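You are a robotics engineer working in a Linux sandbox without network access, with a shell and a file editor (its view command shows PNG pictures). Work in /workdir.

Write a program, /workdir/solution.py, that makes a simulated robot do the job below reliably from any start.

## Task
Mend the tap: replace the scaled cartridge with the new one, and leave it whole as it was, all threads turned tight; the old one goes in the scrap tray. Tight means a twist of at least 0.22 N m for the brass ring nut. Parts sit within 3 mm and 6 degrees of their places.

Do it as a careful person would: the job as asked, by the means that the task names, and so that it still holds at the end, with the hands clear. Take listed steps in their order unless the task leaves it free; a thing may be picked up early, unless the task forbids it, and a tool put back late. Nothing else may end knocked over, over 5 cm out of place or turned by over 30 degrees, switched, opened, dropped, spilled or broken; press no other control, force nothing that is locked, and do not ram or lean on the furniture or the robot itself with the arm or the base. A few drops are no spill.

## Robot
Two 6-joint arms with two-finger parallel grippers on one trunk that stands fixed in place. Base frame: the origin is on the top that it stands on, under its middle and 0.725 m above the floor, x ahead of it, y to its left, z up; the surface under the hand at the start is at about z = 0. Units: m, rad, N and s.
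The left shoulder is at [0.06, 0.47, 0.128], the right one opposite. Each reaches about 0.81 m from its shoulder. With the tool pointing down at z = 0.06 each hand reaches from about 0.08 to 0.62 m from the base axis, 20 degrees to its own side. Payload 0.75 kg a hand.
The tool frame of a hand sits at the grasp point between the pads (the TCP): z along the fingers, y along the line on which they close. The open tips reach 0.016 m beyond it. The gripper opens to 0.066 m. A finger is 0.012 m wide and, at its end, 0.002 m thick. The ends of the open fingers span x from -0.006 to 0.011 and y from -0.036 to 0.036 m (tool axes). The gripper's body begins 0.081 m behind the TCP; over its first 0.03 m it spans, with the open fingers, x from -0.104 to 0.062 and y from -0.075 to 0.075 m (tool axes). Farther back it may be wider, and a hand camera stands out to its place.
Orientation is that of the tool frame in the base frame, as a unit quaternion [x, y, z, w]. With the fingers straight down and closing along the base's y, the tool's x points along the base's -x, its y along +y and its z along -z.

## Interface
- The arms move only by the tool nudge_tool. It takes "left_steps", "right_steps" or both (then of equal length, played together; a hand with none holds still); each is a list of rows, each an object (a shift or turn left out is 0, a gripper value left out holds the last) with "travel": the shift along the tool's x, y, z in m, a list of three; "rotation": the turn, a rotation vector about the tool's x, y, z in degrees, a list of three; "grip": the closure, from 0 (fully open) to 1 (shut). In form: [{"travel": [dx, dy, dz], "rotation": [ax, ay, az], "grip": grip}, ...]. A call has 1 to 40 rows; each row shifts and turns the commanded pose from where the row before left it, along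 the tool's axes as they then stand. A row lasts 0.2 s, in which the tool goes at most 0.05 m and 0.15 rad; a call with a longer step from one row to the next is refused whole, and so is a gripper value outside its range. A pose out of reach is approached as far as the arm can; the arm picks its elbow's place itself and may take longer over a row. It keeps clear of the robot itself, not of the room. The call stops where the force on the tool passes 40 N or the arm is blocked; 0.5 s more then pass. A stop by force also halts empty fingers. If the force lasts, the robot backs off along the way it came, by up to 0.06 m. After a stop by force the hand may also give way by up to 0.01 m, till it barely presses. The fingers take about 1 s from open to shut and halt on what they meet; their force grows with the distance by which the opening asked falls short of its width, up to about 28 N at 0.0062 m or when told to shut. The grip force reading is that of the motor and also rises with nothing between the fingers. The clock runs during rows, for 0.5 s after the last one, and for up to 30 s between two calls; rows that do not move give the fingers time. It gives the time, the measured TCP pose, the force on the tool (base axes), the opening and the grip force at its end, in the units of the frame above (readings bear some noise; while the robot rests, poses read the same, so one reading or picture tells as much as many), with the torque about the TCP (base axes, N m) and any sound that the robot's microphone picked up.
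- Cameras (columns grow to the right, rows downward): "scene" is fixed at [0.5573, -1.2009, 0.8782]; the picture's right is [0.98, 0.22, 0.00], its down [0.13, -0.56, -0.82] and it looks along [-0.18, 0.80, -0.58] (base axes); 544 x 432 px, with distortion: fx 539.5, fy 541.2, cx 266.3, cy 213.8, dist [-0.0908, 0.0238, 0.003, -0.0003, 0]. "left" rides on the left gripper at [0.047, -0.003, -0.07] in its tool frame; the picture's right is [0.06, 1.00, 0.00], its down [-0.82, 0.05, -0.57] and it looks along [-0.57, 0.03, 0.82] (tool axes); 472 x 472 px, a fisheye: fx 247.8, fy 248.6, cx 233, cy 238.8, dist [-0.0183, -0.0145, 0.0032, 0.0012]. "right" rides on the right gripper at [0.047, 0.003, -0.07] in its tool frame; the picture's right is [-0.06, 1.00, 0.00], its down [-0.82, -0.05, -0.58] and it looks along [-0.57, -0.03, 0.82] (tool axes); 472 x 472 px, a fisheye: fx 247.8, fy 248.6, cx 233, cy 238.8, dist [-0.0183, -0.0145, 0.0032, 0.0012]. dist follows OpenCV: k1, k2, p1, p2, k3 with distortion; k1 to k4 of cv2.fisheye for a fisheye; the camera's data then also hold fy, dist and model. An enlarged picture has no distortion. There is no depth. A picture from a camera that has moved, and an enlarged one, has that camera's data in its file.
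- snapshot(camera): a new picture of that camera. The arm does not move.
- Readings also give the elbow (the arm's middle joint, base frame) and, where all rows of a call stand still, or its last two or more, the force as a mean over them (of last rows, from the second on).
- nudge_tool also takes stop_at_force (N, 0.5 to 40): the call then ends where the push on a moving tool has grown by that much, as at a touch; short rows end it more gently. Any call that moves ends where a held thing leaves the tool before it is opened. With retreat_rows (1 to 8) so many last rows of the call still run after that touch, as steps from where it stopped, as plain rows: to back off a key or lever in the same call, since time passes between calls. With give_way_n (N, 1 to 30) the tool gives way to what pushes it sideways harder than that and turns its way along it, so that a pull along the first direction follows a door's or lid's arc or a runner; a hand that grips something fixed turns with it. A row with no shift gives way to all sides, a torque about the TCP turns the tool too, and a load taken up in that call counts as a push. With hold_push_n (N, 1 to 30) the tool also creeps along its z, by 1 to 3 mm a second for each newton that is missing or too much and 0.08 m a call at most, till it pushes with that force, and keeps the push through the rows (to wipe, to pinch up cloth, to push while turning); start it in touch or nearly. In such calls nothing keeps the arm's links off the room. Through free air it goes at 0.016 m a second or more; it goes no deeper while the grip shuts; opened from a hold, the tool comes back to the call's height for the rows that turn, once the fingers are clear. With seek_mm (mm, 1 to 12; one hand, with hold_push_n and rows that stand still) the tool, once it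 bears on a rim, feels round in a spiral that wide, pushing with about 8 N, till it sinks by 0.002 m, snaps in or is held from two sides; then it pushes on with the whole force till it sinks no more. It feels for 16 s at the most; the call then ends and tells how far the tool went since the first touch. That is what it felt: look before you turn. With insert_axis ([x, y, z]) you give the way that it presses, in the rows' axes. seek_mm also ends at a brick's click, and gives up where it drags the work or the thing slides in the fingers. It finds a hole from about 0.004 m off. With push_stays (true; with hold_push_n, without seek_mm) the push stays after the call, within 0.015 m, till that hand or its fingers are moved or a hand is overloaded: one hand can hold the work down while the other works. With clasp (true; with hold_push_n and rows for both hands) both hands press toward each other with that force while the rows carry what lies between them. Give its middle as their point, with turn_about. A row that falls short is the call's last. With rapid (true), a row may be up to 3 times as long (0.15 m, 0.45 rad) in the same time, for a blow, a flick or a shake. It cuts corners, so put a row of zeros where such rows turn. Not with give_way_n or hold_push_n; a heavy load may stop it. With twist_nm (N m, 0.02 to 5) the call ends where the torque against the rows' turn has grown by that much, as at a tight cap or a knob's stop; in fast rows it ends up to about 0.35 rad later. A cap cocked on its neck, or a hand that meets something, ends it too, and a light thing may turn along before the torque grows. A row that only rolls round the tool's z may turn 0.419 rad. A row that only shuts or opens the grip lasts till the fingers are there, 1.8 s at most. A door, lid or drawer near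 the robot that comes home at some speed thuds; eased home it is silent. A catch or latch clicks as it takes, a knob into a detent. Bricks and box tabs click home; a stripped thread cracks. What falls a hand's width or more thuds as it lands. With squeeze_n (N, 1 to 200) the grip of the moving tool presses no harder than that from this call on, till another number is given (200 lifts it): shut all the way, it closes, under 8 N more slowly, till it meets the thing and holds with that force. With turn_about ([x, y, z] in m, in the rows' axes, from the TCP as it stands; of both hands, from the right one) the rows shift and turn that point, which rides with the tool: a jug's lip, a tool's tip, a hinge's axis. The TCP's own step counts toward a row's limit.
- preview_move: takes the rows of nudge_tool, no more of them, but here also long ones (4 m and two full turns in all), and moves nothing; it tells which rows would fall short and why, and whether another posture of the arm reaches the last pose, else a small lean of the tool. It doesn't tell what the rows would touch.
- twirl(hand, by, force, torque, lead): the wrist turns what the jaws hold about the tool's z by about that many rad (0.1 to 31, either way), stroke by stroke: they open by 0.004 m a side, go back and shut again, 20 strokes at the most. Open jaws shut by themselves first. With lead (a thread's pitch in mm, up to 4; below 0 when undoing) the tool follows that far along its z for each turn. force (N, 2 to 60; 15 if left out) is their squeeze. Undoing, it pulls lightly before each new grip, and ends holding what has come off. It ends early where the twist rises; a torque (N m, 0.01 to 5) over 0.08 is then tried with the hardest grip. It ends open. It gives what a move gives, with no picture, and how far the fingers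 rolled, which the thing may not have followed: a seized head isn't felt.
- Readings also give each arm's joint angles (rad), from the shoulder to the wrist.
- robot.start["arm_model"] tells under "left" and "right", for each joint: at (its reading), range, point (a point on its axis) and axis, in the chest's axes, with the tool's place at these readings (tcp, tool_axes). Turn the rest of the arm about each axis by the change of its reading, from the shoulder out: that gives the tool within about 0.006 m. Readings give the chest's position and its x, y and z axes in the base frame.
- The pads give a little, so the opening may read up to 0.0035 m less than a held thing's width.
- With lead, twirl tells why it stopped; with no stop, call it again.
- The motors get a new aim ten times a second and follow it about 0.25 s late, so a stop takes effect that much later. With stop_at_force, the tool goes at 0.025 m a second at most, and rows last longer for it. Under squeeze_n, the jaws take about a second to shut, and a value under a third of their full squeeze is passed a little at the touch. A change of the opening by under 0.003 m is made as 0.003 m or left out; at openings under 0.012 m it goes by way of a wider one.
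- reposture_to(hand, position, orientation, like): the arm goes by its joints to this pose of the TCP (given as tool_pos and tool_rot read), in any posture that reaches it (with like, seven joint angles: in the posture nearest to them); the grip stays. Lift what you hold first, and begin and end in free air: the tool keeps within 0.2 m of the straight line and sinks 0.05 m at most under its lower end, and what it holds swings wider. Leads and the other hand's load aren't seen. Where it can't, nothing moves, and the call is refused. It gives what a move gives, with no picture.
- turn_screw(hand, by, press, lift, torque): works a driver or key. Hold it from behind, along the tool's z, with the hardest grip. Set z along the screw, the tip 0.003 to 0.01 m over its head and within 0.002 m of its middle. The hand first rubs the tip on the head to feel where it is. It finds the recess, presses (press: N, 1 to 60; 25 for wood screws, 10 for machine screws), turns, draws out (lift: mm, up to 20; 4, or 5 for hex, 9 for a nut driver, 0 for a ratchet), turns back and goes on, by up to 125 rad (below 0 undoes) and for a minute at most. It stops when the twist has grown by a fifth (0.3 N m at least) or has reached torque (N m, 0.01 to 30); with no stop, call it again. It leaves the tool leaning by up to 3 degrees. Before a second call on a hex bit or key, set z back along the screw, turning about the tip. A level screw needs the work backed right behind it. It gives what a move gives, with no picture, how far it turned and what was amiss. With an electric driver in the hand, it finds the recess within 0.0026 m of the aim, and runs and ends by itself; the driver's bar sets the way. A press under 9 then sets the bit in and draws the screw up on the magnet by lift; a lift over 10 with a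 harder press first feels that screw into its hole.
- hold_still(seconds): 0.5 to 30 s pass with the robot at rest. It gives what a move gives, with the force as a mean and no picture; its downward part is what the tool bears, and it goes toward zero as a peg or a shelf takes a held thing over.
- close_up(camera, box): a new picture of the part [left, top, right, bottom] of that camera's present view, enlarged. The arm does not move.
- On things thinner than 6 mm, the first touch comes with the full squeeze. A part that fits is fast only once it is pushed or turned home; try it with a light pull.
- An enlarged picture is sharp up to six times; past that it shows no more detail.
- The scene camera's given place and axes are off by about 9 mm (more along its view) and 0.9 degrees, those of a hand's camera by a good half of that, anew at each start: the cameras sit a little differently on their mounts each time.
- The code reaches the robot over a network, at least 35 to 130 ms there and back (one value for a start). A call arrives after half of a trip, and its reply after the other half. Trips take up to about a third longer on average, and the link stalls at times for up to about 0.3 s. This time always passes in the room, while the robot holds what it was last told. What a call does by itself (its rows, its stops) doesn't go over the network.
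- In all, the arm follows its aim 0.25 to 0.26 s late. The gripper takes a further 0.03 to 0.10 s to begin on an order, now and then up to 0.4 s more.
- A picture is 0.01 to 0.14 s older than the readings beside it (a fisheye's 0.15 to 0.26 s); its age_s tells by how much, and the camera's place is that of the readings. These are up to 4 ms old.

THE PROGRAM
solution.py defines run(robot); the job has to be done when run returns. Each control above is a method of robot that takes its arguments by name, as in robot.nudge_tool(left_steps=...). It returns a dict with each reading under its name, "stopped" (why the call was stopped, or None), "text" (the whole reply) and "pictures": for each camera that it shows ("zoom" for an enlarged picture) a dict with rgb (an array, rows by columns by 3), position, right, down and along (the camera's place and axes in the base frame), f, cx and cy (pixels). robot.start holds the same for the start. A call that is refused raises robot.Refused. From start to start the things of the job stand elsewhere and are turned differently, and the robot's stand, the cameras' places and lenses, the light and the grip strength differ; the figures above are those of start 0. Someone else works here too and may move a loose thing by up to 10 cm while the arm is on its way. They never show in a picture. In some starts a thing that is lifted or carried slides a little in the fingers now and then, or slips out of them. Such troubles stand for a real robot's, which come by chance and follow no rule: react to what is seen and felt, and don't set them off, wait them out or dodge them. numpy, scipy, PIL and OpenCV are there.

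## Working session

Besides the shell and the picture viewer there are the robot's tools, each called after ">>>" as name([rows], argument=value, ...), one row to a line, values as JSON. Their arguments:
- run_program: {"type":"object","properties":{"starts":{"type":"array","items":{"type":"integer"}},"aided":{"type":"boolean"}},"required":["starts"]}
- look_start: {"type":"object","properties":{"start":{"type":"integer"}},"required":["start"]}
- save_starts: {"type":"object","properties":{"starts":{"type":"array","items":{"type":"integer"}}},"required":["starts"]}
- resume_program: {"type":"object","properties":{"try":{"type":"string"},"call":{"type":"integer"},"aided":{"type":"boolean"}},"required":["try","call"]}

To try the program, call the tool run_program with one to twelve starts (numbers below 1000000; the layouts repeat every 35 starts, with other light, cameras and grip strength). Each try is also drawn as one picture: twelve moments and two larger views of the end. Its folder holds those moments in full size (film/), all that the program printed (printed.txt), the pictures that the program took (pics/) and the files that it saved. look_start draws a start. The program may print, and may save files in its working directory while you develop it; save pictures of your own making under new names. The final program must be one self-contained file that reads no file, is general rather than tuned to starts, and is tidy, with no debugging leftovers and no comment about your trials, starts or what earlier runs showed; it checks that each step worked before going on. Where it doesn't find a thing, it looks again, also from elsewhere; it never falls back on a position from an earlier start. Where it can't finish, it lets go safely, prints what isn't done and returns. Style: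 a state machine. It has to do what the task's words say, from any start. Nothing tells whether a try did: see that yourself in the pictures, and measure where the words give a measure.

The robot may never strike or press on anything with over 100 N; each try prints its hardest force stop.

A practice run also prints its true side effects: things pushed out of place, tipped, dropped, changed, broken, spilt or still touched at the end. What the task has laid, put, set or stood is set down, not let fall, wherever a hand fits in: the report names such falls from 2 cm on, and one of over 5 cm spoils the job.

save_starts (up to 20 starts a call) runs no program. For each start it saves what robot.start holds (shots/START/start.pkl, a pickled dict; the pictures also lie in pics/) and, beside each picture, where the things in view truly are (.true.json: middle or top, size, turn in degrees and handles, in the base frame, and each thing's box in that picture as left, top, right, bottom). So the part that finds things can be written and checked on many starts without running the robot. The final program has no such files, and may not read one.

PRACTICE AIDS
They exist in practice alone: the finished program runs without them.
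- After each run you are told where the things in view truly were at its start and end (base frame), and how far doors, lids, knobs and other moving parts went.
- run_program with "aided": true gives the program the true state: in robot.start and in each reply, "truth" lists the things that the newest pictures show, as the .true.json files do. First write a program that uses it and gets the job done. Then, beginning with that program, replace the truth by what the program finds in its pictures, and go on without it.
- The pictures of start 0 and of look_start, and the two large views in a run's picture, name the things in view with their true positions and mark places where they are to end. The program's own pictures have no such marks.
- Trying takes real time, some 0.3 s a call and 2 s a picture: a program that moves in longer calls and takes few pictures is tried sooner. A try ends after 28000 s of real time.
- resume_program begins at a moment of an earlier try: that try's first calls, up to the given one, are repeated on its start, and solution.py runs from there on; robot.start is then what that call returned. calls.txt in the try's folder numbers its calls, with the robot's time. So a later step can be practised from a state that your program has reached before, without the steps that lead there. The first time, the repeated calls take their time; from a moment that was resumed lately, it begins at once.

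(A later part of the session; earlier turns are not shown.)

View /workdir/pics/a.png

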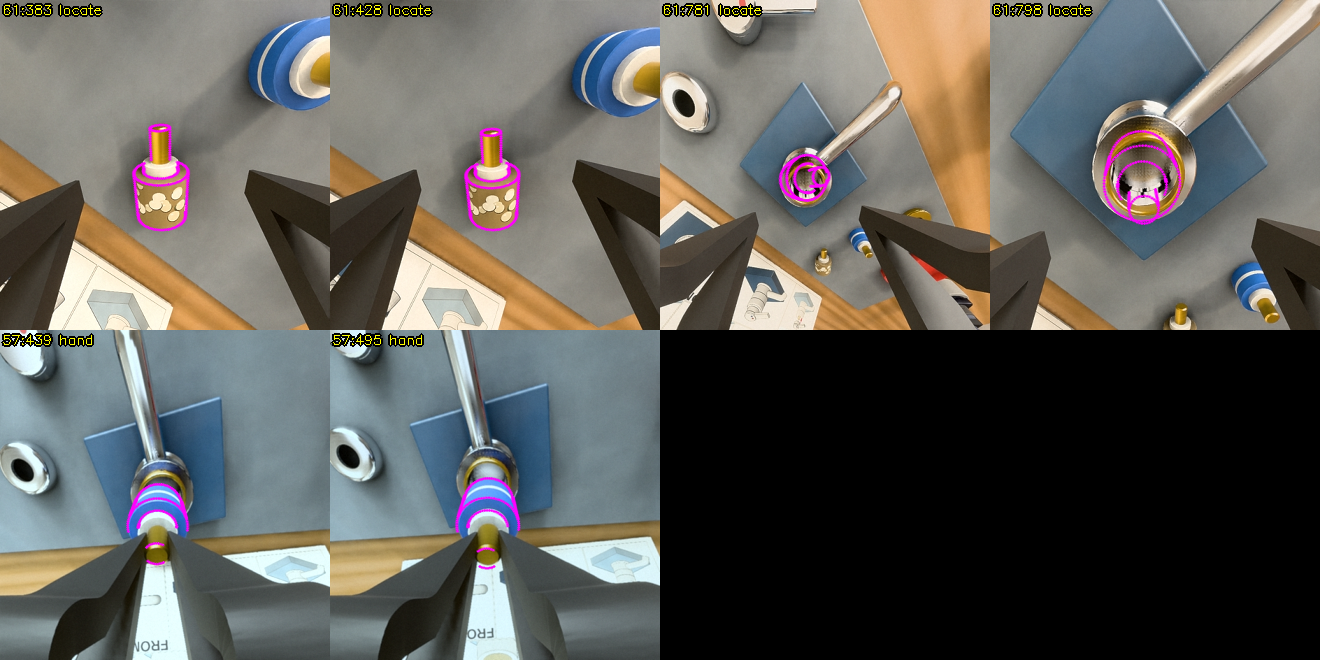

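```bash
cd /workdir && ls && wc -l src/*.py
```

```text
dev
pics
runs
shots
solution.py
src
src_025
src_029
src_030
src_035
start0
tools
  299 src/p1_base.py
  275 src/p2_arm.py
  213 src/p3_parts.py
  474 src/p4_scene.py
  538 src/p5_job.py
 1799 total
```

```bash
cd /workdir && cat src/p1_base.py src/p2_arm.py
```

```text
"""Mend a mixer tap: swap its scaled cartridge for the new one.

The right hand does the work, guided by its own camera. The blue plate under the tap is the
landmark: it gives the work frame (origin on the tap's axis, z up from the table, the spout
toward -x) and, seen from several sides, the errors of the arm's joints and camera mount.
"""
from collections import Counter
from contextlib import suppress
from dataclasses import dataclass
from itertools import cycle, islice, product

import cv2
import numpy as np
from numpy.linalg import inv, norm
from scipy.ndimage import gaussian_filter1d
from scipy.spatial import cKDTree
from scipy.spatial.transform import Rotation

JOINTS = [0, 1, 3, 4, 5, 6]                       # the readings that belong to real joints
STIFFNESS = np.array([43, 265, 227, 78, 37, 10])  # of the joints, N m per rad
REACH = 0.585                                     # from the shoulder to the wrist, with a margin
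ROLL = 2.9                                        # the wrist's roll to either side, with a margin
PAD = np.array([0.0025, 0.0, 0.008])              # where the pads hold best, in the tool frame
TIP = np.array([0.003, 0.0, 0.0155])              # the ends of the fingers, in the tool frame
OPEN = 0.066                                      # the widest opening of the fingers
LEANS = np.arange(0.0, 0.91, 0.15)                # with which the fingers may take a part
SWING = (0.9, 0.9 - np.pi / 2)                    # the two leans between which a part gets a quarter turn
YAWS = np.arange(0.0, 2 * np.pi, 0.2)             # at which a fallen part is looked for
SKEW = 0.7                                        # fingers that lean far point this much aside, to keep the wrist bent
DRAG = 3.0                                        # what friction adds to the upward force on the way down
TOUCH = 4.0                                       # the force, beyond friction, that counts as a touch
ORIGIN = np.zeros(3)
UP = np.array([0.0, 0.0, 1.0])
LEVEL = np.array([1.0, 1.0, 0.0])

BOARD = 0.012                                     # height of the board's top
TRAVEL = 0.205                                    # height at which the hand and its load clear the tap
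PLATE_HALF = np.array([0.06, 0.07, 0.01435])
PLATE_MIDDLE = np.array([0.0, 0.0, 0.02765])
PLATE_TOP = PLATE_MIDDLE[2] + PLATE_HALF[2]
DOTS = np.array([[-0.008, -0.005, 0.024], [-0.008, 0.005, 0.024]])   # blue and red, on the lever
TRAY_HALF = np.array([0.05, 0.065])
TRAY_FLOOR = 0.016
NUT_HOME = 0.099                                  # height of the nut's foot when it is tight
PITCH = 0.0015
STROKE = np.radians(300)                          # a whole number of the nut's flats
TIGHT = 0.22                                      # the least twist that counts as tight, N m
ATTEMPTS = 6                                      # at each step of the job
LOOKOUTS = [(0.9, 0.34), (0.4, 0.28), (1.2, 0.38), (0.7, 0.24), (-0.1, 0.28)]   # bearing and distance from the shoulder
CALIBRATION_VIEWS = [                             # the wrist's roll, the tool's place and its lean
    (0.0, [0, 0, 0.25], (0, 0)), (0.0, [-0.04, 0.07, 0.22], (-0.25, 0)), (0.0, [-0.04, -0.07, 0.22], (0.25, 0)),
    (0.0, [0.06, 0, 0.22], (0, 0.3)), (0.0, [-0.07, 0, 0.22], (0, -0.2)),
    *[(roll, [0, 0, 0.195], (0, 0)) for roll in (0.0, 1.2, 2.4, -1.2, -2.4)]]


class Trouble(Exception):
    """A step did not work."""


# ---------------------------------------------------------------- geometry

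def pose(rotation=np.eye(3), place=ORIGIN):
    matrix = np.eye(4)
    matrix[:3, :3], matrix[:3, 3] = rotation, place
    return matrix


def apply(frame, points):
    return np.asarray(points) @ frame[:3, :3].T + frame[:3, 3]


def unit(vectors):
    return vectors / np.maximum(norm(vectors, axis=-1, keepdims=True), 1e-12)


def about(vector):
    return Rotation.from_rotvec(vector).as_matrix()


def rotvec(rotation):
    return Rotation.from_matrix(rotation).as_rotvec()


def tidy(rotation):
    return Rotation.from_matrix(rotation).as_matrix()


def turned(yaw):
    return about([0.0, 0.0, yaw])


def motion(six):
    """The frame given by a shift and a rotation vector."""
    return pose(about(six[3:]), six[:3])


def heading(vector):
    return np.arctan2(vector[1], vector[0])


def wrap(angle):
    return (angle + np.pi) % (2 * np.pi) - np.pi


def beyond(values, slack):
    """By how much the values exceed the slack, either way."""
    return values - np.clip(values, -slack, slack)


def down(yaw, lean=0.0):
    """The tool pointing down, its camera looking toward the yaw, its fingers leaning that way too."""
    return turned(yaw) @ about([0.0, -lean, 0.0]) @ np.diag([-1.0, 1.0, -1.0])


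def yaw_of(frame):
    """The yaw of an upright part, or of the tool as down() takes it."""
    return wrap(heading(frame[:, 1]) - np.pi / 2)


def raised(frame, rise):
    return pose(place=rise * UP) @ frame


def at_height(frame, height):
    return raised(frame, height - frame[2, 3])


def lean_of(tool):
    """The tool's lean, as down() takes it."""
    return np.arctan2(-tool[2, 0], -tool[2, 2])


def upright(frame):
    return frame[2, 2] > 0.95


def on_side(frame):
    return abs(frame[2, 2]) < 0.5


def behind(solids, eye, points):
    """Which points upright cylinders about the z axis hide from the eye."""
    way = points - eye
    hidden = np.zeros(points.shape[:-1], bool)
    nearest = -(way[..., :2] @ eye[:2]) / np.maximum((way[..., :2] ** 2).sum(-1), 1e-12)
    for radius, bottom, top in solids:
        ends = np.clip([(z - eye[2]) / (way[..., 2] + 1e-12) for z in (bottom, top)], 0, 1)
        share = np.clip(nearest, ends.min(0), ends.max(0))
        hidden |= (ends.min(0) < ends.max(0)) & (norm(eye[:2] + share[..., None] * way[..., :2], axis=-1) < radius)
    return hidden


def solve(residuals, start, scale, spread, rounds=3):
    """Robust least squares; spread is how far from zero each unknown is expected to lie."""
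    x = np.array(start, float)
    for _ in range(rounds):
        r = residuals(x)
        slopes = np.transpose([(residuals(x + 1e-6 * e) - r) / 1e-6 for e in np.eye(len(x))])
        weights = 1 / (1 + (r / scale) ** 2) ** 2 / scale ** 2
        curvature = slopes.T @ (slopes * weights[:, None]) + np.diag(1 / np.square(spread))
        x -= np.linalg.solve(curvature, slopes.T @ (weights * r) + x / np.square(spread))
    return x


# ---------------------------------------------------------------- pictures

class View:
    """A picture of the hand camera, plain (a fisheye's) or enlarged, with the poses of camera and hand."""

    def __init__(self, picture, arm):
        self.rgb = picture["rgb"].astype(np.float32)
        self.focal = np.array([picture["f"], picture.get("fy", picture["f"])])
        self.centre = np.array([picture["cx"], picture["cy"]])
        self.bend = picture["dist"] if picture.get("model") == "fisheye" else None
        self.q, self.gap, self.tool = arm.q, arm.gap, arm.tool()
        self.pose = self.tool @ arm.mount
        self.part, self.grasp = arm.part, arm.grasp

    def scale(self, point):
        """Pixels to the metre at this point."""
        return self.focal[0] / norm(point - self.pose[:3, 3])

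    def stretch(self, angle):
        return 1 + sum(k * angle ** (2 * i + 2) for i, k in enumerate(self.bend))

    def project(self, points, camera=None):
        points = apply(inv(self.pose if camera is None else camera), points)
        if self.bend is None:
            flat = points[..., :2] / np.maximum(points[..., 2:], 1e-4)
        else:
            angle = np.arctan2(norm(points[..., :2], axis=-1, keepdims=True), points[..., 2:])
            flat = unit(points[..., :2]) * angle * self.stretch(angle)
        return flat * self.focal + self.centre

    def rays(self, pixels):
        flat = (np.asarray(pixels, float) - self.centre) / self.focal
        if self.bend is None:
            local = unit(np.concatenate([flat, np.ones_like(flat[..., :1])], -1))
        else:
            angle = radius = norm(flat, axis=-1, keepdims=True)
            for _ in range(8):
                angle = radius / self.stretch(angle)
            local = np.concatenate([unit(flat) * np.sin(angle), np.cos(angle)], -1)
        return local @ self.pose[:3, :3].T

    def inside(self, pixels, margin=4):
        size = np.array(self.rgb.shape[1::-1])
        within = ((pixels > margin) & (pixels < size - 1 - margin)).all(-1)
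        if self.bend is not None:
            within &= norm((pixels - self.centre) / self.focal, axis=-1) < 0.98
        return within

    def shows(self, points):
        """Which points lie in the picture and are not hidden by the fingers."""
        shown = self.inside(self.project(points))
        eye = apply(inv(self.tool), self.pose[:3, 3])
        way = apply(inv(self.tool), points) - eye
        for back in (-0.001, 0.001, 0.004, 0.008, 0.013, 0.019, 0.026, 0.034, 0.043, 0.053, 0.064, 0.076):
            share = (TIP[2] - back - eye[2]) / np.maximum(way[..., 2], 1e-6)
            ahead = eye[0] + share * way[..., 0] - TIP[0]
            aside = np.abs(eye[1] + share * way[..., 1]) - self.gap / 2
            shown &= ((share > 1) | (np.abs(ahead) > 0.007 + 0.33 * back)
                      | (aside < -0.0015) | (aside > 0.004 + 0.3 * back))
        return shown

    def shows_beyond(self, points):
        """The same, for points that the part in the hand may hide as well."""
        if self.part is None:
            return self.shows(points)
        local = inv(self.tool @ self.grasp)
        solids = [(radius + 0.004, bottom - 0.004, top) for radius, bottom, top in self.part.solids]
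        return self.shows(points) & ~behind(solids, apply(local, self.pose[:3, 3]), apply(local, points))

    def sample(self, pixels, image=None):
        columns, rows = np.moveaxis(pixels.astype(np.float32), -1, 0)
        image = self.rgb if image is None else image
        return cv2.remap(image, columns, rows, cv2.INTER_LINEAR, borderMode=cv2.BORDER_REPLICATE)

    def colours(self, points):
        return self.sample(self.project(points)[None])[0]

    def normals(self, points, outward, along):
        """The pixels of points on edges, and the edges' outward normals in the picture."""
        pixels = self.project(points)
        normals = unit(self.project(points + 1e-4 * along) - pixels)[:, ::-1] * [1, -1]
        away = ((self.project(points + 1e-4 * outward) - pixels) * normals).sum(1)
        return pixels, normals * np.where(away < 0, -1, 1)[:, None]

    def profiles(self, pixels, normals, reach):
        """The colours across edges: offsets in pixels, and a row of colours for each edge point."""
        offsets = np.arange(-reach, reach + 0.1, 0.5)
        lines = pixels[:, None] + offsets[:, None] * normals[:, None]
        sideways = (normals[:, ::-1] * [1, -1])[:, None]
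        return offsets, sum(self.sample(lines + k * sideways) for k in (-1, 0, 1)) / 3


class Map:
    """What a view shows on a square piece of a plane, which is the xy plane of a frame."""

    def __init__(self, view, frame, half, cell):
        steps = np.arange(-round(half / cell), round(half / cell) + 1) * cell
        self.cell = cell
        self.points = apply(frame, np.dstack([*np.meshgrid(steps, steps), np.zeros((len(steps),) * 2)]))
        self.rgb = view.sample(view.project(self.points))
        self.seen = view.shows_beyond(self.points)


def peaks(offsets, values):
    """Where along the offsets each row of values is highest."""
    best, rows = np.clip(values.argmax(1), 1, len(offsets) - 2), np.arange(len(values))
    before, top, after = (values[rows, best + k] for k in (-1, 0, 1))
    between = np.clip(0.5 * (before - after) / np.minimum(before - 2 * top + after, -1e-9), -1, 1)
    return offsets[best] + between * (offsets[1] - offsets[0])


def summits(values, count, apart):
    """The cells of the highest peaks of a map that lie some cells apart."""
    values, found = values.astype(np.float32), []
    for _ in range(count):
        cell = np.unravel_index(values.argmax(), values.shape)
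        found.append(cell)
        cv2.circle(values, (int(cell[1]), int(cell[0])), int(apart), -1e9, -1)
    return found


def blur(values, cells):
    return cv2.GaussianBlur(values.astype(np.float32), (0, 0), cells)


def ratio(rgb, top, bottom):
    return np.log((rgb[..., top] + 8) / (rgb[..., bottom] + 8))


def blueness(rgb):
    return ratio(rgb, 2, 0)


def redness(rgb):
    return ratio(rgb, 0, 1)


# ---------------------------------------------------------------- arm

class Chain:
    """Kinematics of one arm, as its motors tell them."""

    def __init__(self, model, chest):
        self.zero = np.array(model["at"])[JOINTS]
        self.points = np.array(model["point"])[JOINTS] + chest
        self.axes = unit(np.array(model["axis"])[JOINTS])
        self.home = pose(tidy(np.transpose(model["tool_axes"])), model["tcp"] + chest)

    def forward(self, q):
        """The tool's pose at these joint angles, and its Jacobian."""
        link, axes, points = np.eye(4), [], []
        turns = Rotation.from_rotvec(self.axes * (q - self.zero)[:, None]).as_matrix()
        for turn, point, axis in zip(turns, self.points, self.axes):
            axes.append(link[:3, :3] @ axis)
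            points.append(apply(link, point))
            link = link @ pose(turn, point - turn @ point)
        tool = link @ self.home
        return tool, np.c_[np.cross(axes, tool[:3, 3] - points), axes].T

    def inverse(self, goal, q):
        """The joint angles, near q, that put the tool at the goal."""
        for _ in range(40):
            tool, jacobian = self.forward(q)
            error = np.r_[goal[:3, 3] - tool[:3, 3], rotvec(goal[:3, :3] @ tool[:3, :3].T)]
            if np.abs(error).max() < 1e-6:
                return q
            step = np.linalg.solve(jacobian.T @ jacobian + 1e-8 * np.eye(6), jacobian.T @ error)
            q = q + step * min(1.0, 0.4 / np.abs(step).max())
        raise Trouble("a pose is out of reach")


class Arm:
    """One arm with its hand camera. Its poses are the readings, corrected by what calibration found."""

    def __init__(self, robot, side):
        start = robot.start
        self.robot, self.side = robot, side
        self.chain = Chain(start["arm_model"][side], np.round(start["chest position"], 3))
        self.shoulder = self.chain.points[1]
        self.wrist = apply(inv(self.chain.home), self.chain.points[4])
        self.told_mount = inv(self.chain.home) @ told_pose(start["pictures"][side])
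        self.correct(np.zeros(12))
        self.part = None                 # what the fingers hold
        self.grasp = None                # its pose in the tool frame
        self.snapped = False             # whether a part was heard to snap in
        self.strain = 0.0                # the upward force whose bending of the arm is being offset
        self.waist_stuck = False
        self.read(start)
        self.lens = View(start["pictures"][side], self)

    # --- the model

    def correct(self, errors):
        """Take on errors of the base's height, of the joints after the waist and of the camera's mount."""
        self.lift, self.offsets = errors[0], np.r_[0.0, errors[1:6]]
        self.mount = motion(errors[6:]) @ self.told_mount

    def read(self, reply):
        q = np.array(reply[self.side + "_joint angles"])[JOINTS]
        tool, jacobian = self.chain.forward(q)
        rounding, levers = reply[self.side + "_tool_pos"] - tool[:3, 3], jacobian[:3]
        self.q = q + levers.T @ np.linalg.solve(levers @ levers.T + 0.01 * np.eye(3), rounding)
        force = np.array(reply.get(self.side + "_mean force", reply[self.side + "_ft_force"]))
        self.borne, self.aside = force[2], force * LEVEL
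        self.twist = reply[self.side + "_ft_torque"][2]
        self.gap = reply[self.side + "_finger_gap"]
        self.stopped = reply["stopped"]
        self.snapped |= "snap" in str(reply.get("heard"))

    def tool(self, q=None):
        return raised(self.chain.forward((self.q if q is None else q) + self.offsets)[0], self.lift)

    def height(self):
        return self.tool()[2, 3]

    def bearing(self, place):
        """The tool's yaw over this place with the wrist in the middle of its roll."""
        return heading(place[:2] - self.shoulder[:2])

    def roll(self, goal):
        return wrap(self.bearing(goal[:, 3]) - yaw_of(goal))

    def joints(self, goal, near=None):
        if near is None:
            near = np.array([self.bearing(goal[:, 3]), 0.3, 1.4, 0.0, 1.4, self.roll(goal)])
        return self.chain.inverse(raised(goal, -self.lift), near + self.offsets) - self.offsets

    def bending(self, newtons):
        """How an upward force bends the joints, and how that shifts and turns the tool."""
        jacobian = self.chain.forward(self.q)[1]
        angles = newtons * jacobian[2] / STIFFNESS
        return angles, jacobian[:3] @ angles, jacobian[3:] @ angles

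    def reaches(self, goal):
        return norm(apply(goal, self.wrist) - self.shoulder) < REACH

    def suits(self, goal):
        """Whether the arm can work at the goal: within its reach and its roll, and with its wrist bent."""
        if self.reaches(raised(goal, 0.04)):
            with suppress(Trouble):
                q = self.joints(goal)
                return abs(q[5]) < ROLL and q[4] > 0.3
        return False

    def within_reach(self, goal):
        """The goal, drawn level toward the shoulder as far as is needed to reach it."""
        for _ in range(100):
            if self.reaches(goal):
                break
            goal = pose(place=turned(self.bearing(goal[:, 3])) @ [-0.004, 0, 0]) @ goal
        return goal

    # --- pictures

    def view(self, picture):
        self.q = self.chain.inverse(told_pose(picture) @ inv(self.told_mount), self.q)
        return View(picture, self)

    def snapshot(self):
        return self.view(self.robot.snapshot(camera=self.side)["pictures"][self.side])

    def close_up(self, middle, half):
        """An enlarged view of a box with these half sides."""
        corners = middle + np.multiply(half, [[x, y, z] for x in (-1, 1) for y in (-1, 1) for z in (-1, 1)])
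        pixels = self.lens.project(corners, self.tool() @ self.mount)
        size = np.array(self.lens.rgb.shape[1::-1])
        low = np.clip(pixels.min(0), 50, size - 90)
        high = np.clip(pixels.max(0), low + 40, size - 50)
        box = [int(edge) for edge in (*low, *high)]
        return self.view(self.robot.close_up(camera=self.side, box=box)["pictures"]["zoom"])

    # --- moves; the joints are soft, so each one shifts the command by what the measured pose lacks

    def nudge(self, rows, **options):
        for first in range(0, len(rows), 40):
            self.read(self.robot.nudge_tool(**{self.side + "_steps": rows[first:first + 40]}, **options))
            if self.stopped:
                return

    def open_to(self, gap):
        self.nudge([{"grip": float(np.clip(1 - gap / OPEN, 0, 1))}])

    def follow(self, path):
        rows, before = [], self.chain.forward(self.q)[0]
        for q in path:
            after = self.chain.forward(q)[0]
            step, before = inv(before) @ after, after
            rows.append(row(step[:3, 3], rotvec(step[:3, :3])))
        self.nudge(rows + [row()] * 2)
        self.strain = 0.0

    def move(self, goal, step=0.025):
        """Take the tool in a straight line to the goal. It comes to rest some millimetres off."""
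        last, here = self.joints(goal), self.tool()
        way = goal[:3, 3] - here[:3, 3]
        turn = np.abs(last - self.q)[[0, 3, 5]].sum() + norm(goal[:3, 2] - here[:3, 2])
        count = int(max(norm(way) / step, turn / 0.12)) + 1
        path = []
        for share in np.arange(1, count + 1) / count:
            q = self.q + share * (last - self.q)
            path.append(self.joints(pose(self.tool(q)[:3, :3], here[:3, 3] + share * way), q))
        self.follow(path)
        if self.stopped:
            raise Trouble(self.stopped)

    def travel(self, goal):
        """Go to the goal, or as near as the arm reaches, high enough on the way to clear everything."""
        here, goal = self.tool(), self.within_reach(goal)
        if norm(goal[:2, 3] - here[:2, 3]) > 0.03 or norm(goal[:3, :3] - here[:3, :3]) > 0.3:
            if here[2, 3] < TRAVEL - 0.02:
                self.move(self.within_reach(at_height(here, TRAVEL + 0.01)))
            if goal[2, 3] < TRAVEL:
                self.move(self.within_reach(at_height(goal, TRAVEL)))
        self.move(goal)

    def miss(self, goal, tip):
        """How far, along the level, a point of the tool frame is from where the goal would put it."""
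        return (apply(goal, tip) - apply(self.tool(), tip)) * LEVEL

    def steer(self, goal, rise, tip=PAD, gain=0.6):
        """One short step up or down that also brings the tip nearer to its vertical at the goal.

        A push or pull bends the arm sideways too, which would jam a part in its seat; that is offset."""
        here, miss, waist = self.tool(), self.miss(goal, tip), self.q[0]
        across = turned(self.bearing(here[:, 3]))[:, 1]
        if self.waist_stuck and abs(miss @ across) > 0.0004:
            miss += 0.0007 * np.sign(miss @ across) * across
        shift = np.clip(gain * miss, -0.004, 0.004) + rise * UP
        lean = np.clip(gain * beyond(rotvec(here[:3, :3].T @ goal[:3, :3]), 0.004), -0.02, 0.02)
        strain = 0.0 if self.stopped else np.clip(beyond(self.borne, 2 * DRAG), self.strain - 15, self.strain + 15)
        if rise > 0 > strain:      # the joints' friction makes the reading of a steady pull waver
            strain = min(strain, self.strain)
        _, bent, tipped = self.bending(strain - self.strain)
        shift = (shift - bent * LEVEL) @ here[:3, :3] - np.cross(lean, tip)
        self.nudge([row(shift, lean - tipped @ here[:3, :3])] + [row()] * 3)
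        self.strain = 0.0 if self.stopped else strain
        self.waist_stuck = abs(self.q[0] - waist) < 0.0005

    def descend(self, goal, tip=PAD, limit=TOUCH, fine=0.002, coarse=0.008, gain=0.6):
        """Come down to the goal in ever shorter steps. False if something bears the tool before that."""
        for _ in range(60):
            left = self.height() - goal[2, 3]
            if left < 0.4 * fine:
                return True
            self.steer(goal, -np.clip(left / 3, fine, coarse), tip, gain)
            if self.borne > DRAG + limit or self.stopped:
                break
        return False

    def trim(self, goal, tip=PAD, within=0.001):
        """Steer sideways until the tip is on its vertical, without letting the arm sink."""
        for _ in range(8):
            if norm(self.miss(goal, tip)) < within:
                return
            self.steer(goal, np.clip(0.5 * (goal[2, 3] - self.height()), 0.0, 0.002), tip)

    def pull(self, rise, limit):
        """Draw the tool up by this much, giving way to what pushes it aside. False if it is held back."""
        goal = raised(self.tool(), rise)
        for _ in range(40):
            if self.height() > goal[2, 3]:
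                return True
            give = beyond(self.aside, TOUCH) / 1000 - beyond(self.miss(goal, PAD), 0.001)
            self.steer(pose(place=give) @ goal, 0.003, gain=0.4)
            if self.borne < -limit or self.stopped:
                break
        return False

    def push_more(self, newtons):
        """Wind the joints up so that the tool presses straight down this much harder."""
        self.follow([self.q - self.bending(newtons)[0]])

    def ease(self):
        """Take the push or pull off the tool."""
        for _ in range(12):
            if not -3 * DRAG < self.borne < DRAG + 2:
                self.steer(self.tool(), np.clip((self.borne - DRAG) / 3000, -0.004, 0.004), gain=0.0)

    def seek(self):
        """Let a part that bears on a rim feel its way in."""
        self.nudge([row()] * 10, hold_push_n=8, seek_mm=4, insert_axis=(-self.tool()[2, :3]).tolist())

    def swing(self, lean):
        """Swing the fingers round the held part to this lean. It is pressed and dragged on the board to stay level."""
        start, first = self.tool(), lean_of(self.tool())
        for angle in np.linspace(first, lean, 14):
            pads = apply(start, PAD) + 0.015 * (angle - first) * turned(yaw_of(start))[:, 0]
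            pads[2] = apply(self.tool(), PAD)[2] + (self.borne - 13) / 2000
            self.move(pose(down(yaw_of(start), angle), pads) @ pose(place=-PAD))
        self.grasp = pose((inv(self.tool()) @ start)[:3, :3], PAD) @ pose(place=-PAD) @ self.grasp

    def spin(self, angle, step, pitch=0.0, **options):
        """Roll the tool about its own axis, following a thread of this pitch."""
        count = int(abs(angle) / step) + 1
        self.nudge([row(pitch * angle / count / (2 * np.pi) * UP, angle / count * UP)] * count, **options)

    def mean_twist(self):
        readings = [self.twist]
        for _ in range(3):
            self.read(self.robot.hold_still(seconds=0.5))
            readings.append(self.twist)
        return np.mean(readings)


def row(travel=ORIGIN, rotation=ORIGIN):
    return {"travel": travel.tolist(), "rotation": np.degrees(rotation).tolist()}


def told_pose(picture):
    return pose(tidy(np.c_[picture["right"], picture["down"], picture["along"]]), picture["position"])
```

```bash
cd /workdir && cat src/p3_parts.py
```

```text
# ---------------------------------------------------------------- the parts and their outlines

@dataclass(eq=False)
class Part:
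    """A round part. Its frame lies in the middle of its foot, z up; the lever's handle is toward -x."""
    name: str
    solids: tuple        # cylinders that hide what is behind them: radius, bottom, top
    rings: tuple         # round edges: radius, height, fillet
    width: float         # the opening of the fingers that hold it
    hold: float          # the height on it at which the pads take it
    seat: float          # the height of its foot in the tap
    rim: float           # the height of its foot where it may first catch on the way in
    push: float          # the force with which it is lowered into its place
    tints: tuple         # between these lies its blueness, taken from that of the board
    hollow: tuple = ()   # round edges that show only from below

    @property
    def radius(self):
        return self.solids[0][0]

    @property
    def height(self):
        return self.solids[-1][2]

    def middle(self, frame):
        return apply(frame, self.height / 2 * UP)

    def pads(self, frame):
        """Where the pads take it as it rests."""
        return apply(frame, (self.hold if upright(frame) or self in CARTRIDGES else self.height / 3) * UP)


BRASS = (-9, -0.9)
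CARTRIDGE = dict(solids=((0.0175, 0.0, 0.035), (0.011, 0.035, 0.042), (0.0058, 0.042, 0.063)),
                 rings=((0.0173, 0.0, 0), (0.0174, 0.035, 0), (0.0112, 0.036, 0), (0.0056, 0.0627, 0)),
                 width=0.0107, hold=0.0555, seat=0.074, rim=0.107, push=14)
OLD = Part("scaled cartridge", tints=(-1.3, -0.2), **CARTRIDGE)
NEW = Part("new cartridge", tints=(0.6, 9), **CARTRIDGE)
CARTRIDGES = OLD, NEW
NUT = Part("brass ring nut", ((0.0245, 0.0, 0.014),), ((0.024, 0.0, 0), (0.0243, 0.0137, 0), (0.0114, 0.0135, 0)),
           width=0.048, hold=0.011, seat=0.1035, rim=0.108, push=5, tints=BRASS,
           hollow=((0.0202, 0.0, 0), (0.0112, 0.0125, 0)))
DOME = Part("chrome dome", ((0.028, 0.0, 0.016), (0.022, 0.016, 0.023)),
            ((0.028, 0.0, 0), (0.028, 0.0235, 0.0072), (0.012, 0.0235, 0)),
            width=0.0542, hold=0.0105, seat=0.097, rim=0.114, push=6, tints=(-0.5, 0.4),
            hollow=((0.0257, 0.0, 0), (0.012, 0.0225, 0)))
LEVER = Part("tap lever", ((0.021, 0.0, 0.024),), ((0.021, 0.024, 0.002), (0.0192, 0.024, 0)),
             width=0.0412, hold=0.012, seat=0.121, rim=0.137, push=6, tints=(-0.5, 0.4), hollow=((0.0068, 0.0, 0),))
HANDLE_MIDDLE = np.array([-0.0475, 0.0, 0.0212])
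HANDLE_HALF = np.array([0.0275, 0.009, 0.0028])


def toppled(part, yaw, tilt=np.pi / 2):
    """The pose of a part whose body lies on the origin, its foot toward the yaw and its x down."""
    rotation = turned(yaw + np.pi) @ about([0.0, tilt, 0.0])
    return pose(rotation, part.radius * UP - part.solids[0][2] / 2 * rotation[:, 2])


def lowest(part, frame):
    return apply(frame, surface(part.solids))[:, 2].min()


def propped(part, frame):
    """The poses that a toppled cartridge has there if its stem rests on something."""
    place = apply(frame, part.solids[0][2] / 2 * UP)
    tilted = [pose(place=place) @ toppled(part, heading(-frame[:, 2]), tilt) for tilt in np.arange(0.77, 1.6, 0.1)]
    return [raised(its, lowest(part, frame) - lowest(part, its)) for its in tilted]


def falls(part):
    """The poses, other than upright, in which the part is looked for when it has fallen on the origin."""
    upturned = pose(about([np.pi, 0.0, 0.0]), part.height * UP)
    if part is LEVER:
        return [pose(turned(yaw)) @ upturned for yaw in YAWS]
    return [toppled(part, yaw) for yaw in YAWS] * (part is not DOME) + [upturned] * (part not in CARTRIDGES)


def circle(radius, spacing=0.0015):
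    """Outward and tangent directions round a level circle."""
    angles = np.linspace(0, 2 * np.pi, int(2 * np.pi * radius / spacing) + 12, endpoint=False)
    outward = np.c_[np.cos(angles), np.sin(angles), 0 * angles]
    return outward, np.cross(UP, outward)


def segment(first, last, outward, spacing=0.0015):
    """Points along a straight edge, with their outward and tangent directions."""
    points = np.linspace(first, last, int(norm(last - first) / spacing) + 3)[1:-1]
    return points, np.broadcast_to(outward, points.shape), np.broadcast_to(unit(last - first), points.shape)


def ring_outline(eye, radius, height, fillet):
    outward, along = circle(radius)
    points = (radius - fillet) * outward + (height - fillet) * UP
    if not fillet:
        return points, outward, along
    side = unit(np.cross(points - eye, along))
    side *= np.sign(side[:, 2:])
    rounded = (side * outward).sum(1) > 0
    return (points + fillet * side)[rounded], side[rounded], along[rounded]


def box_outline(eye, middle, half, fillet, spacing):
    """The edges that make the silhouette of a rounded box."""
    for axis, along in enumerate(np.eye(3)):
        others = [(axis + 1) % 3, (axis + 2) % 3]
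        for signs in ((-1, -1), (-1, 1), (1, -1), (1, 1)):
            if (signs * (eye - middle)[others] > half[others]).sum() == 1:
                corner = np.zeros(3)
                corner[others] = signs
                centre = middle + corner * (half - fillet)
                side = unit(np.cross(centre - eye, along))
                side *= np.sign(side @ corner)
                centre += fillet * side
                yield segment(centre - along * (half - fillet), centre + along * (half - fillet), side, spacing)


def joined(edges):
    return [np.vstack(column) for column in zip(*edges)]


def outline(part, view, frame):
    """The part's edges that the view can show: points, outward and tangent directions, in the part's frame."""
    eye = apply(inv(frame), view.pose[:3, 3])
    edges = [ring_outline(eye, *ring) for ring in part.rings]
    for radius, bottom, top in part.solids[:1 if part is DOME else None]:
        if norm(eye[:2]) > radius:
            for sign in (-1, 1):
                side = turned(heading(eye) + sign * np.arccos(radius / norm(eye[:2])))[:, 0]
                edges.append(segment(radius * side + bottom * UP, radius * side + top * UP, side))
    if part is LEVER and upright(frame):
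        outward, along = circle(0.003)
        edges += [(dot + 0.003 * outward, outward, along) for dot in DOTS]
    elif part is LEVER:
        edges += [ring_outline(eye, part.radius, 0.0, 0), *box_outline(eye, HANDLE_MIDDLE, HANDLE_HALF, 0.002, 0.0015)]
    cores = [(radius - 0.0007, bottom + 0.0005, top - 0.002) for radius, bottom, top in part.solids]
    outside = joined(edges)
    edges = [[column[~behind(cores, eye, outside[0])] for column in outside]]
    if unit(eye)[2] < -0.6:
        edges += [ring_outline(eye, *ring) for ring in part.hollow]
    points, outward, along = joined(edges)
    shown = view.shows(apply(frame, points))
    return points[shown], outward[shown], along[shown]


def in_picture(view, frame, points, outward, along):
    return view.normals(apply(frame, points), outward @ frame[:3, :3].T, along @ frame[:3, :3].T)


def likeliest(part, view, frames, grain):
    """Of these poses, about a grain apart, the one that lays the part's outline on the most edges."""
    middle = frames[len(frames) // 2]
    points, outward, along = outline(part, view, middle)
    if len(points) < 20:
        return middle
    normals = in_picture(view, middle, points, outward, along)[1]
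    soft = max(0.45 * grain * view.scale(middle[:3, 3]), 1.0)
    shades = blur(np.log(view.rgb + 30), soft)
    pixels = view.project(np.array([apply(frame, points) for frame in frames]))
    steps = view.sample(pixels + soft * normals, shades) - view.sample(pixels - soft * normals, shades)
    return frames[np.tanh(norm(steps, axis=-1) / 0.2).mean(1).argmax()]


def best(matches):
    return max(matches, key=lambda match: match[1])


def refine(part, view, frame, axes, spread):
    """Pull the part's pose onto the edges near its outline. It may move in the given axes by about the spread.

    Gives the pose and the share of the outline that then lies on an edge."""
    scale, share = view.scale(frame[:3, 3]), 0.0
    for reach in (0.002, 0.0012, 0.0008):
        points, outward, along = outline(part, view, frame)
        if len(points) < 20:
            return frame, 0.0
        pixels, normals = in_picture(view, frame, points, outward, along)
        span = max(reach * scale, 2.0)
        offsets, colours = view.profiles(pixels, normals, round(span) + 4)
        steps = norm(gaussian_filter1d(np.log(colours + 30), 2.0, axis=1, order=1, mode="nearest"), axis=-1)
        crests = (steps > np.roll(steps, 1, 1)) & (steps >= np.roll(steps, -1, 1)) & (np.abs(offsets) <= span)
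        merit = crests * (steps > 0.012) * np.tanh(steps / 0.08) * (1.5 - (offsets / span) ** 2)
        found = merit.max(1) > 0
        marks, normals = (pixels + offsets[merit.argmax(1), None] * normals)[found], normals[found]
        local = apply(inv(axes) @ frame, points[found])

        def misses(x):
            return ((view.project(apply(axes @ motion(x), local)) - marks) * normals).sum(1) / scale

        x = solve(misses, np.zeros(6), 0.6 * reach, spread)
        frame = axes @ motion(x) @ inv(axes) @ frame
        share = (np.abs(misses(x)) < 0.0005).sum() / len(points)
    return frame, share


def surface(solids):
    return np.vstack([radius * circle(radius, 0.02)[0] + z * UP for radius, *ends in solids for z in ends])


def bulk(part):
    """Points that mark out the room that the part takes."""
    handle = HANDLE_MIDDLE + HANDLE_HALF * list(product((-1, 0, 1), (-1, 1), (0,)))
    return np.vstack([surface(part.solids)] + [handle] * (part is LEVER))


def clearance(tool, gap, points):
    """About how far the nearest of these points is from the fingers and the gripper's body."""
    x, y, z = apply(inv(tool), points).T
    back = TIP[2] - z
    fingers = np.max([np.abs(x - TIP[0]) - 0.008 - 0.33 * back, np.abs(y) - gap / 2 - 0.003 - 0.35 * back, -back], 0)
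    body = np.max([x - 0.065, -0.105 - x, np.abs(y) - 0.075, z + 0.07], 0)
    return np.minimum(fingers, body).min()
```

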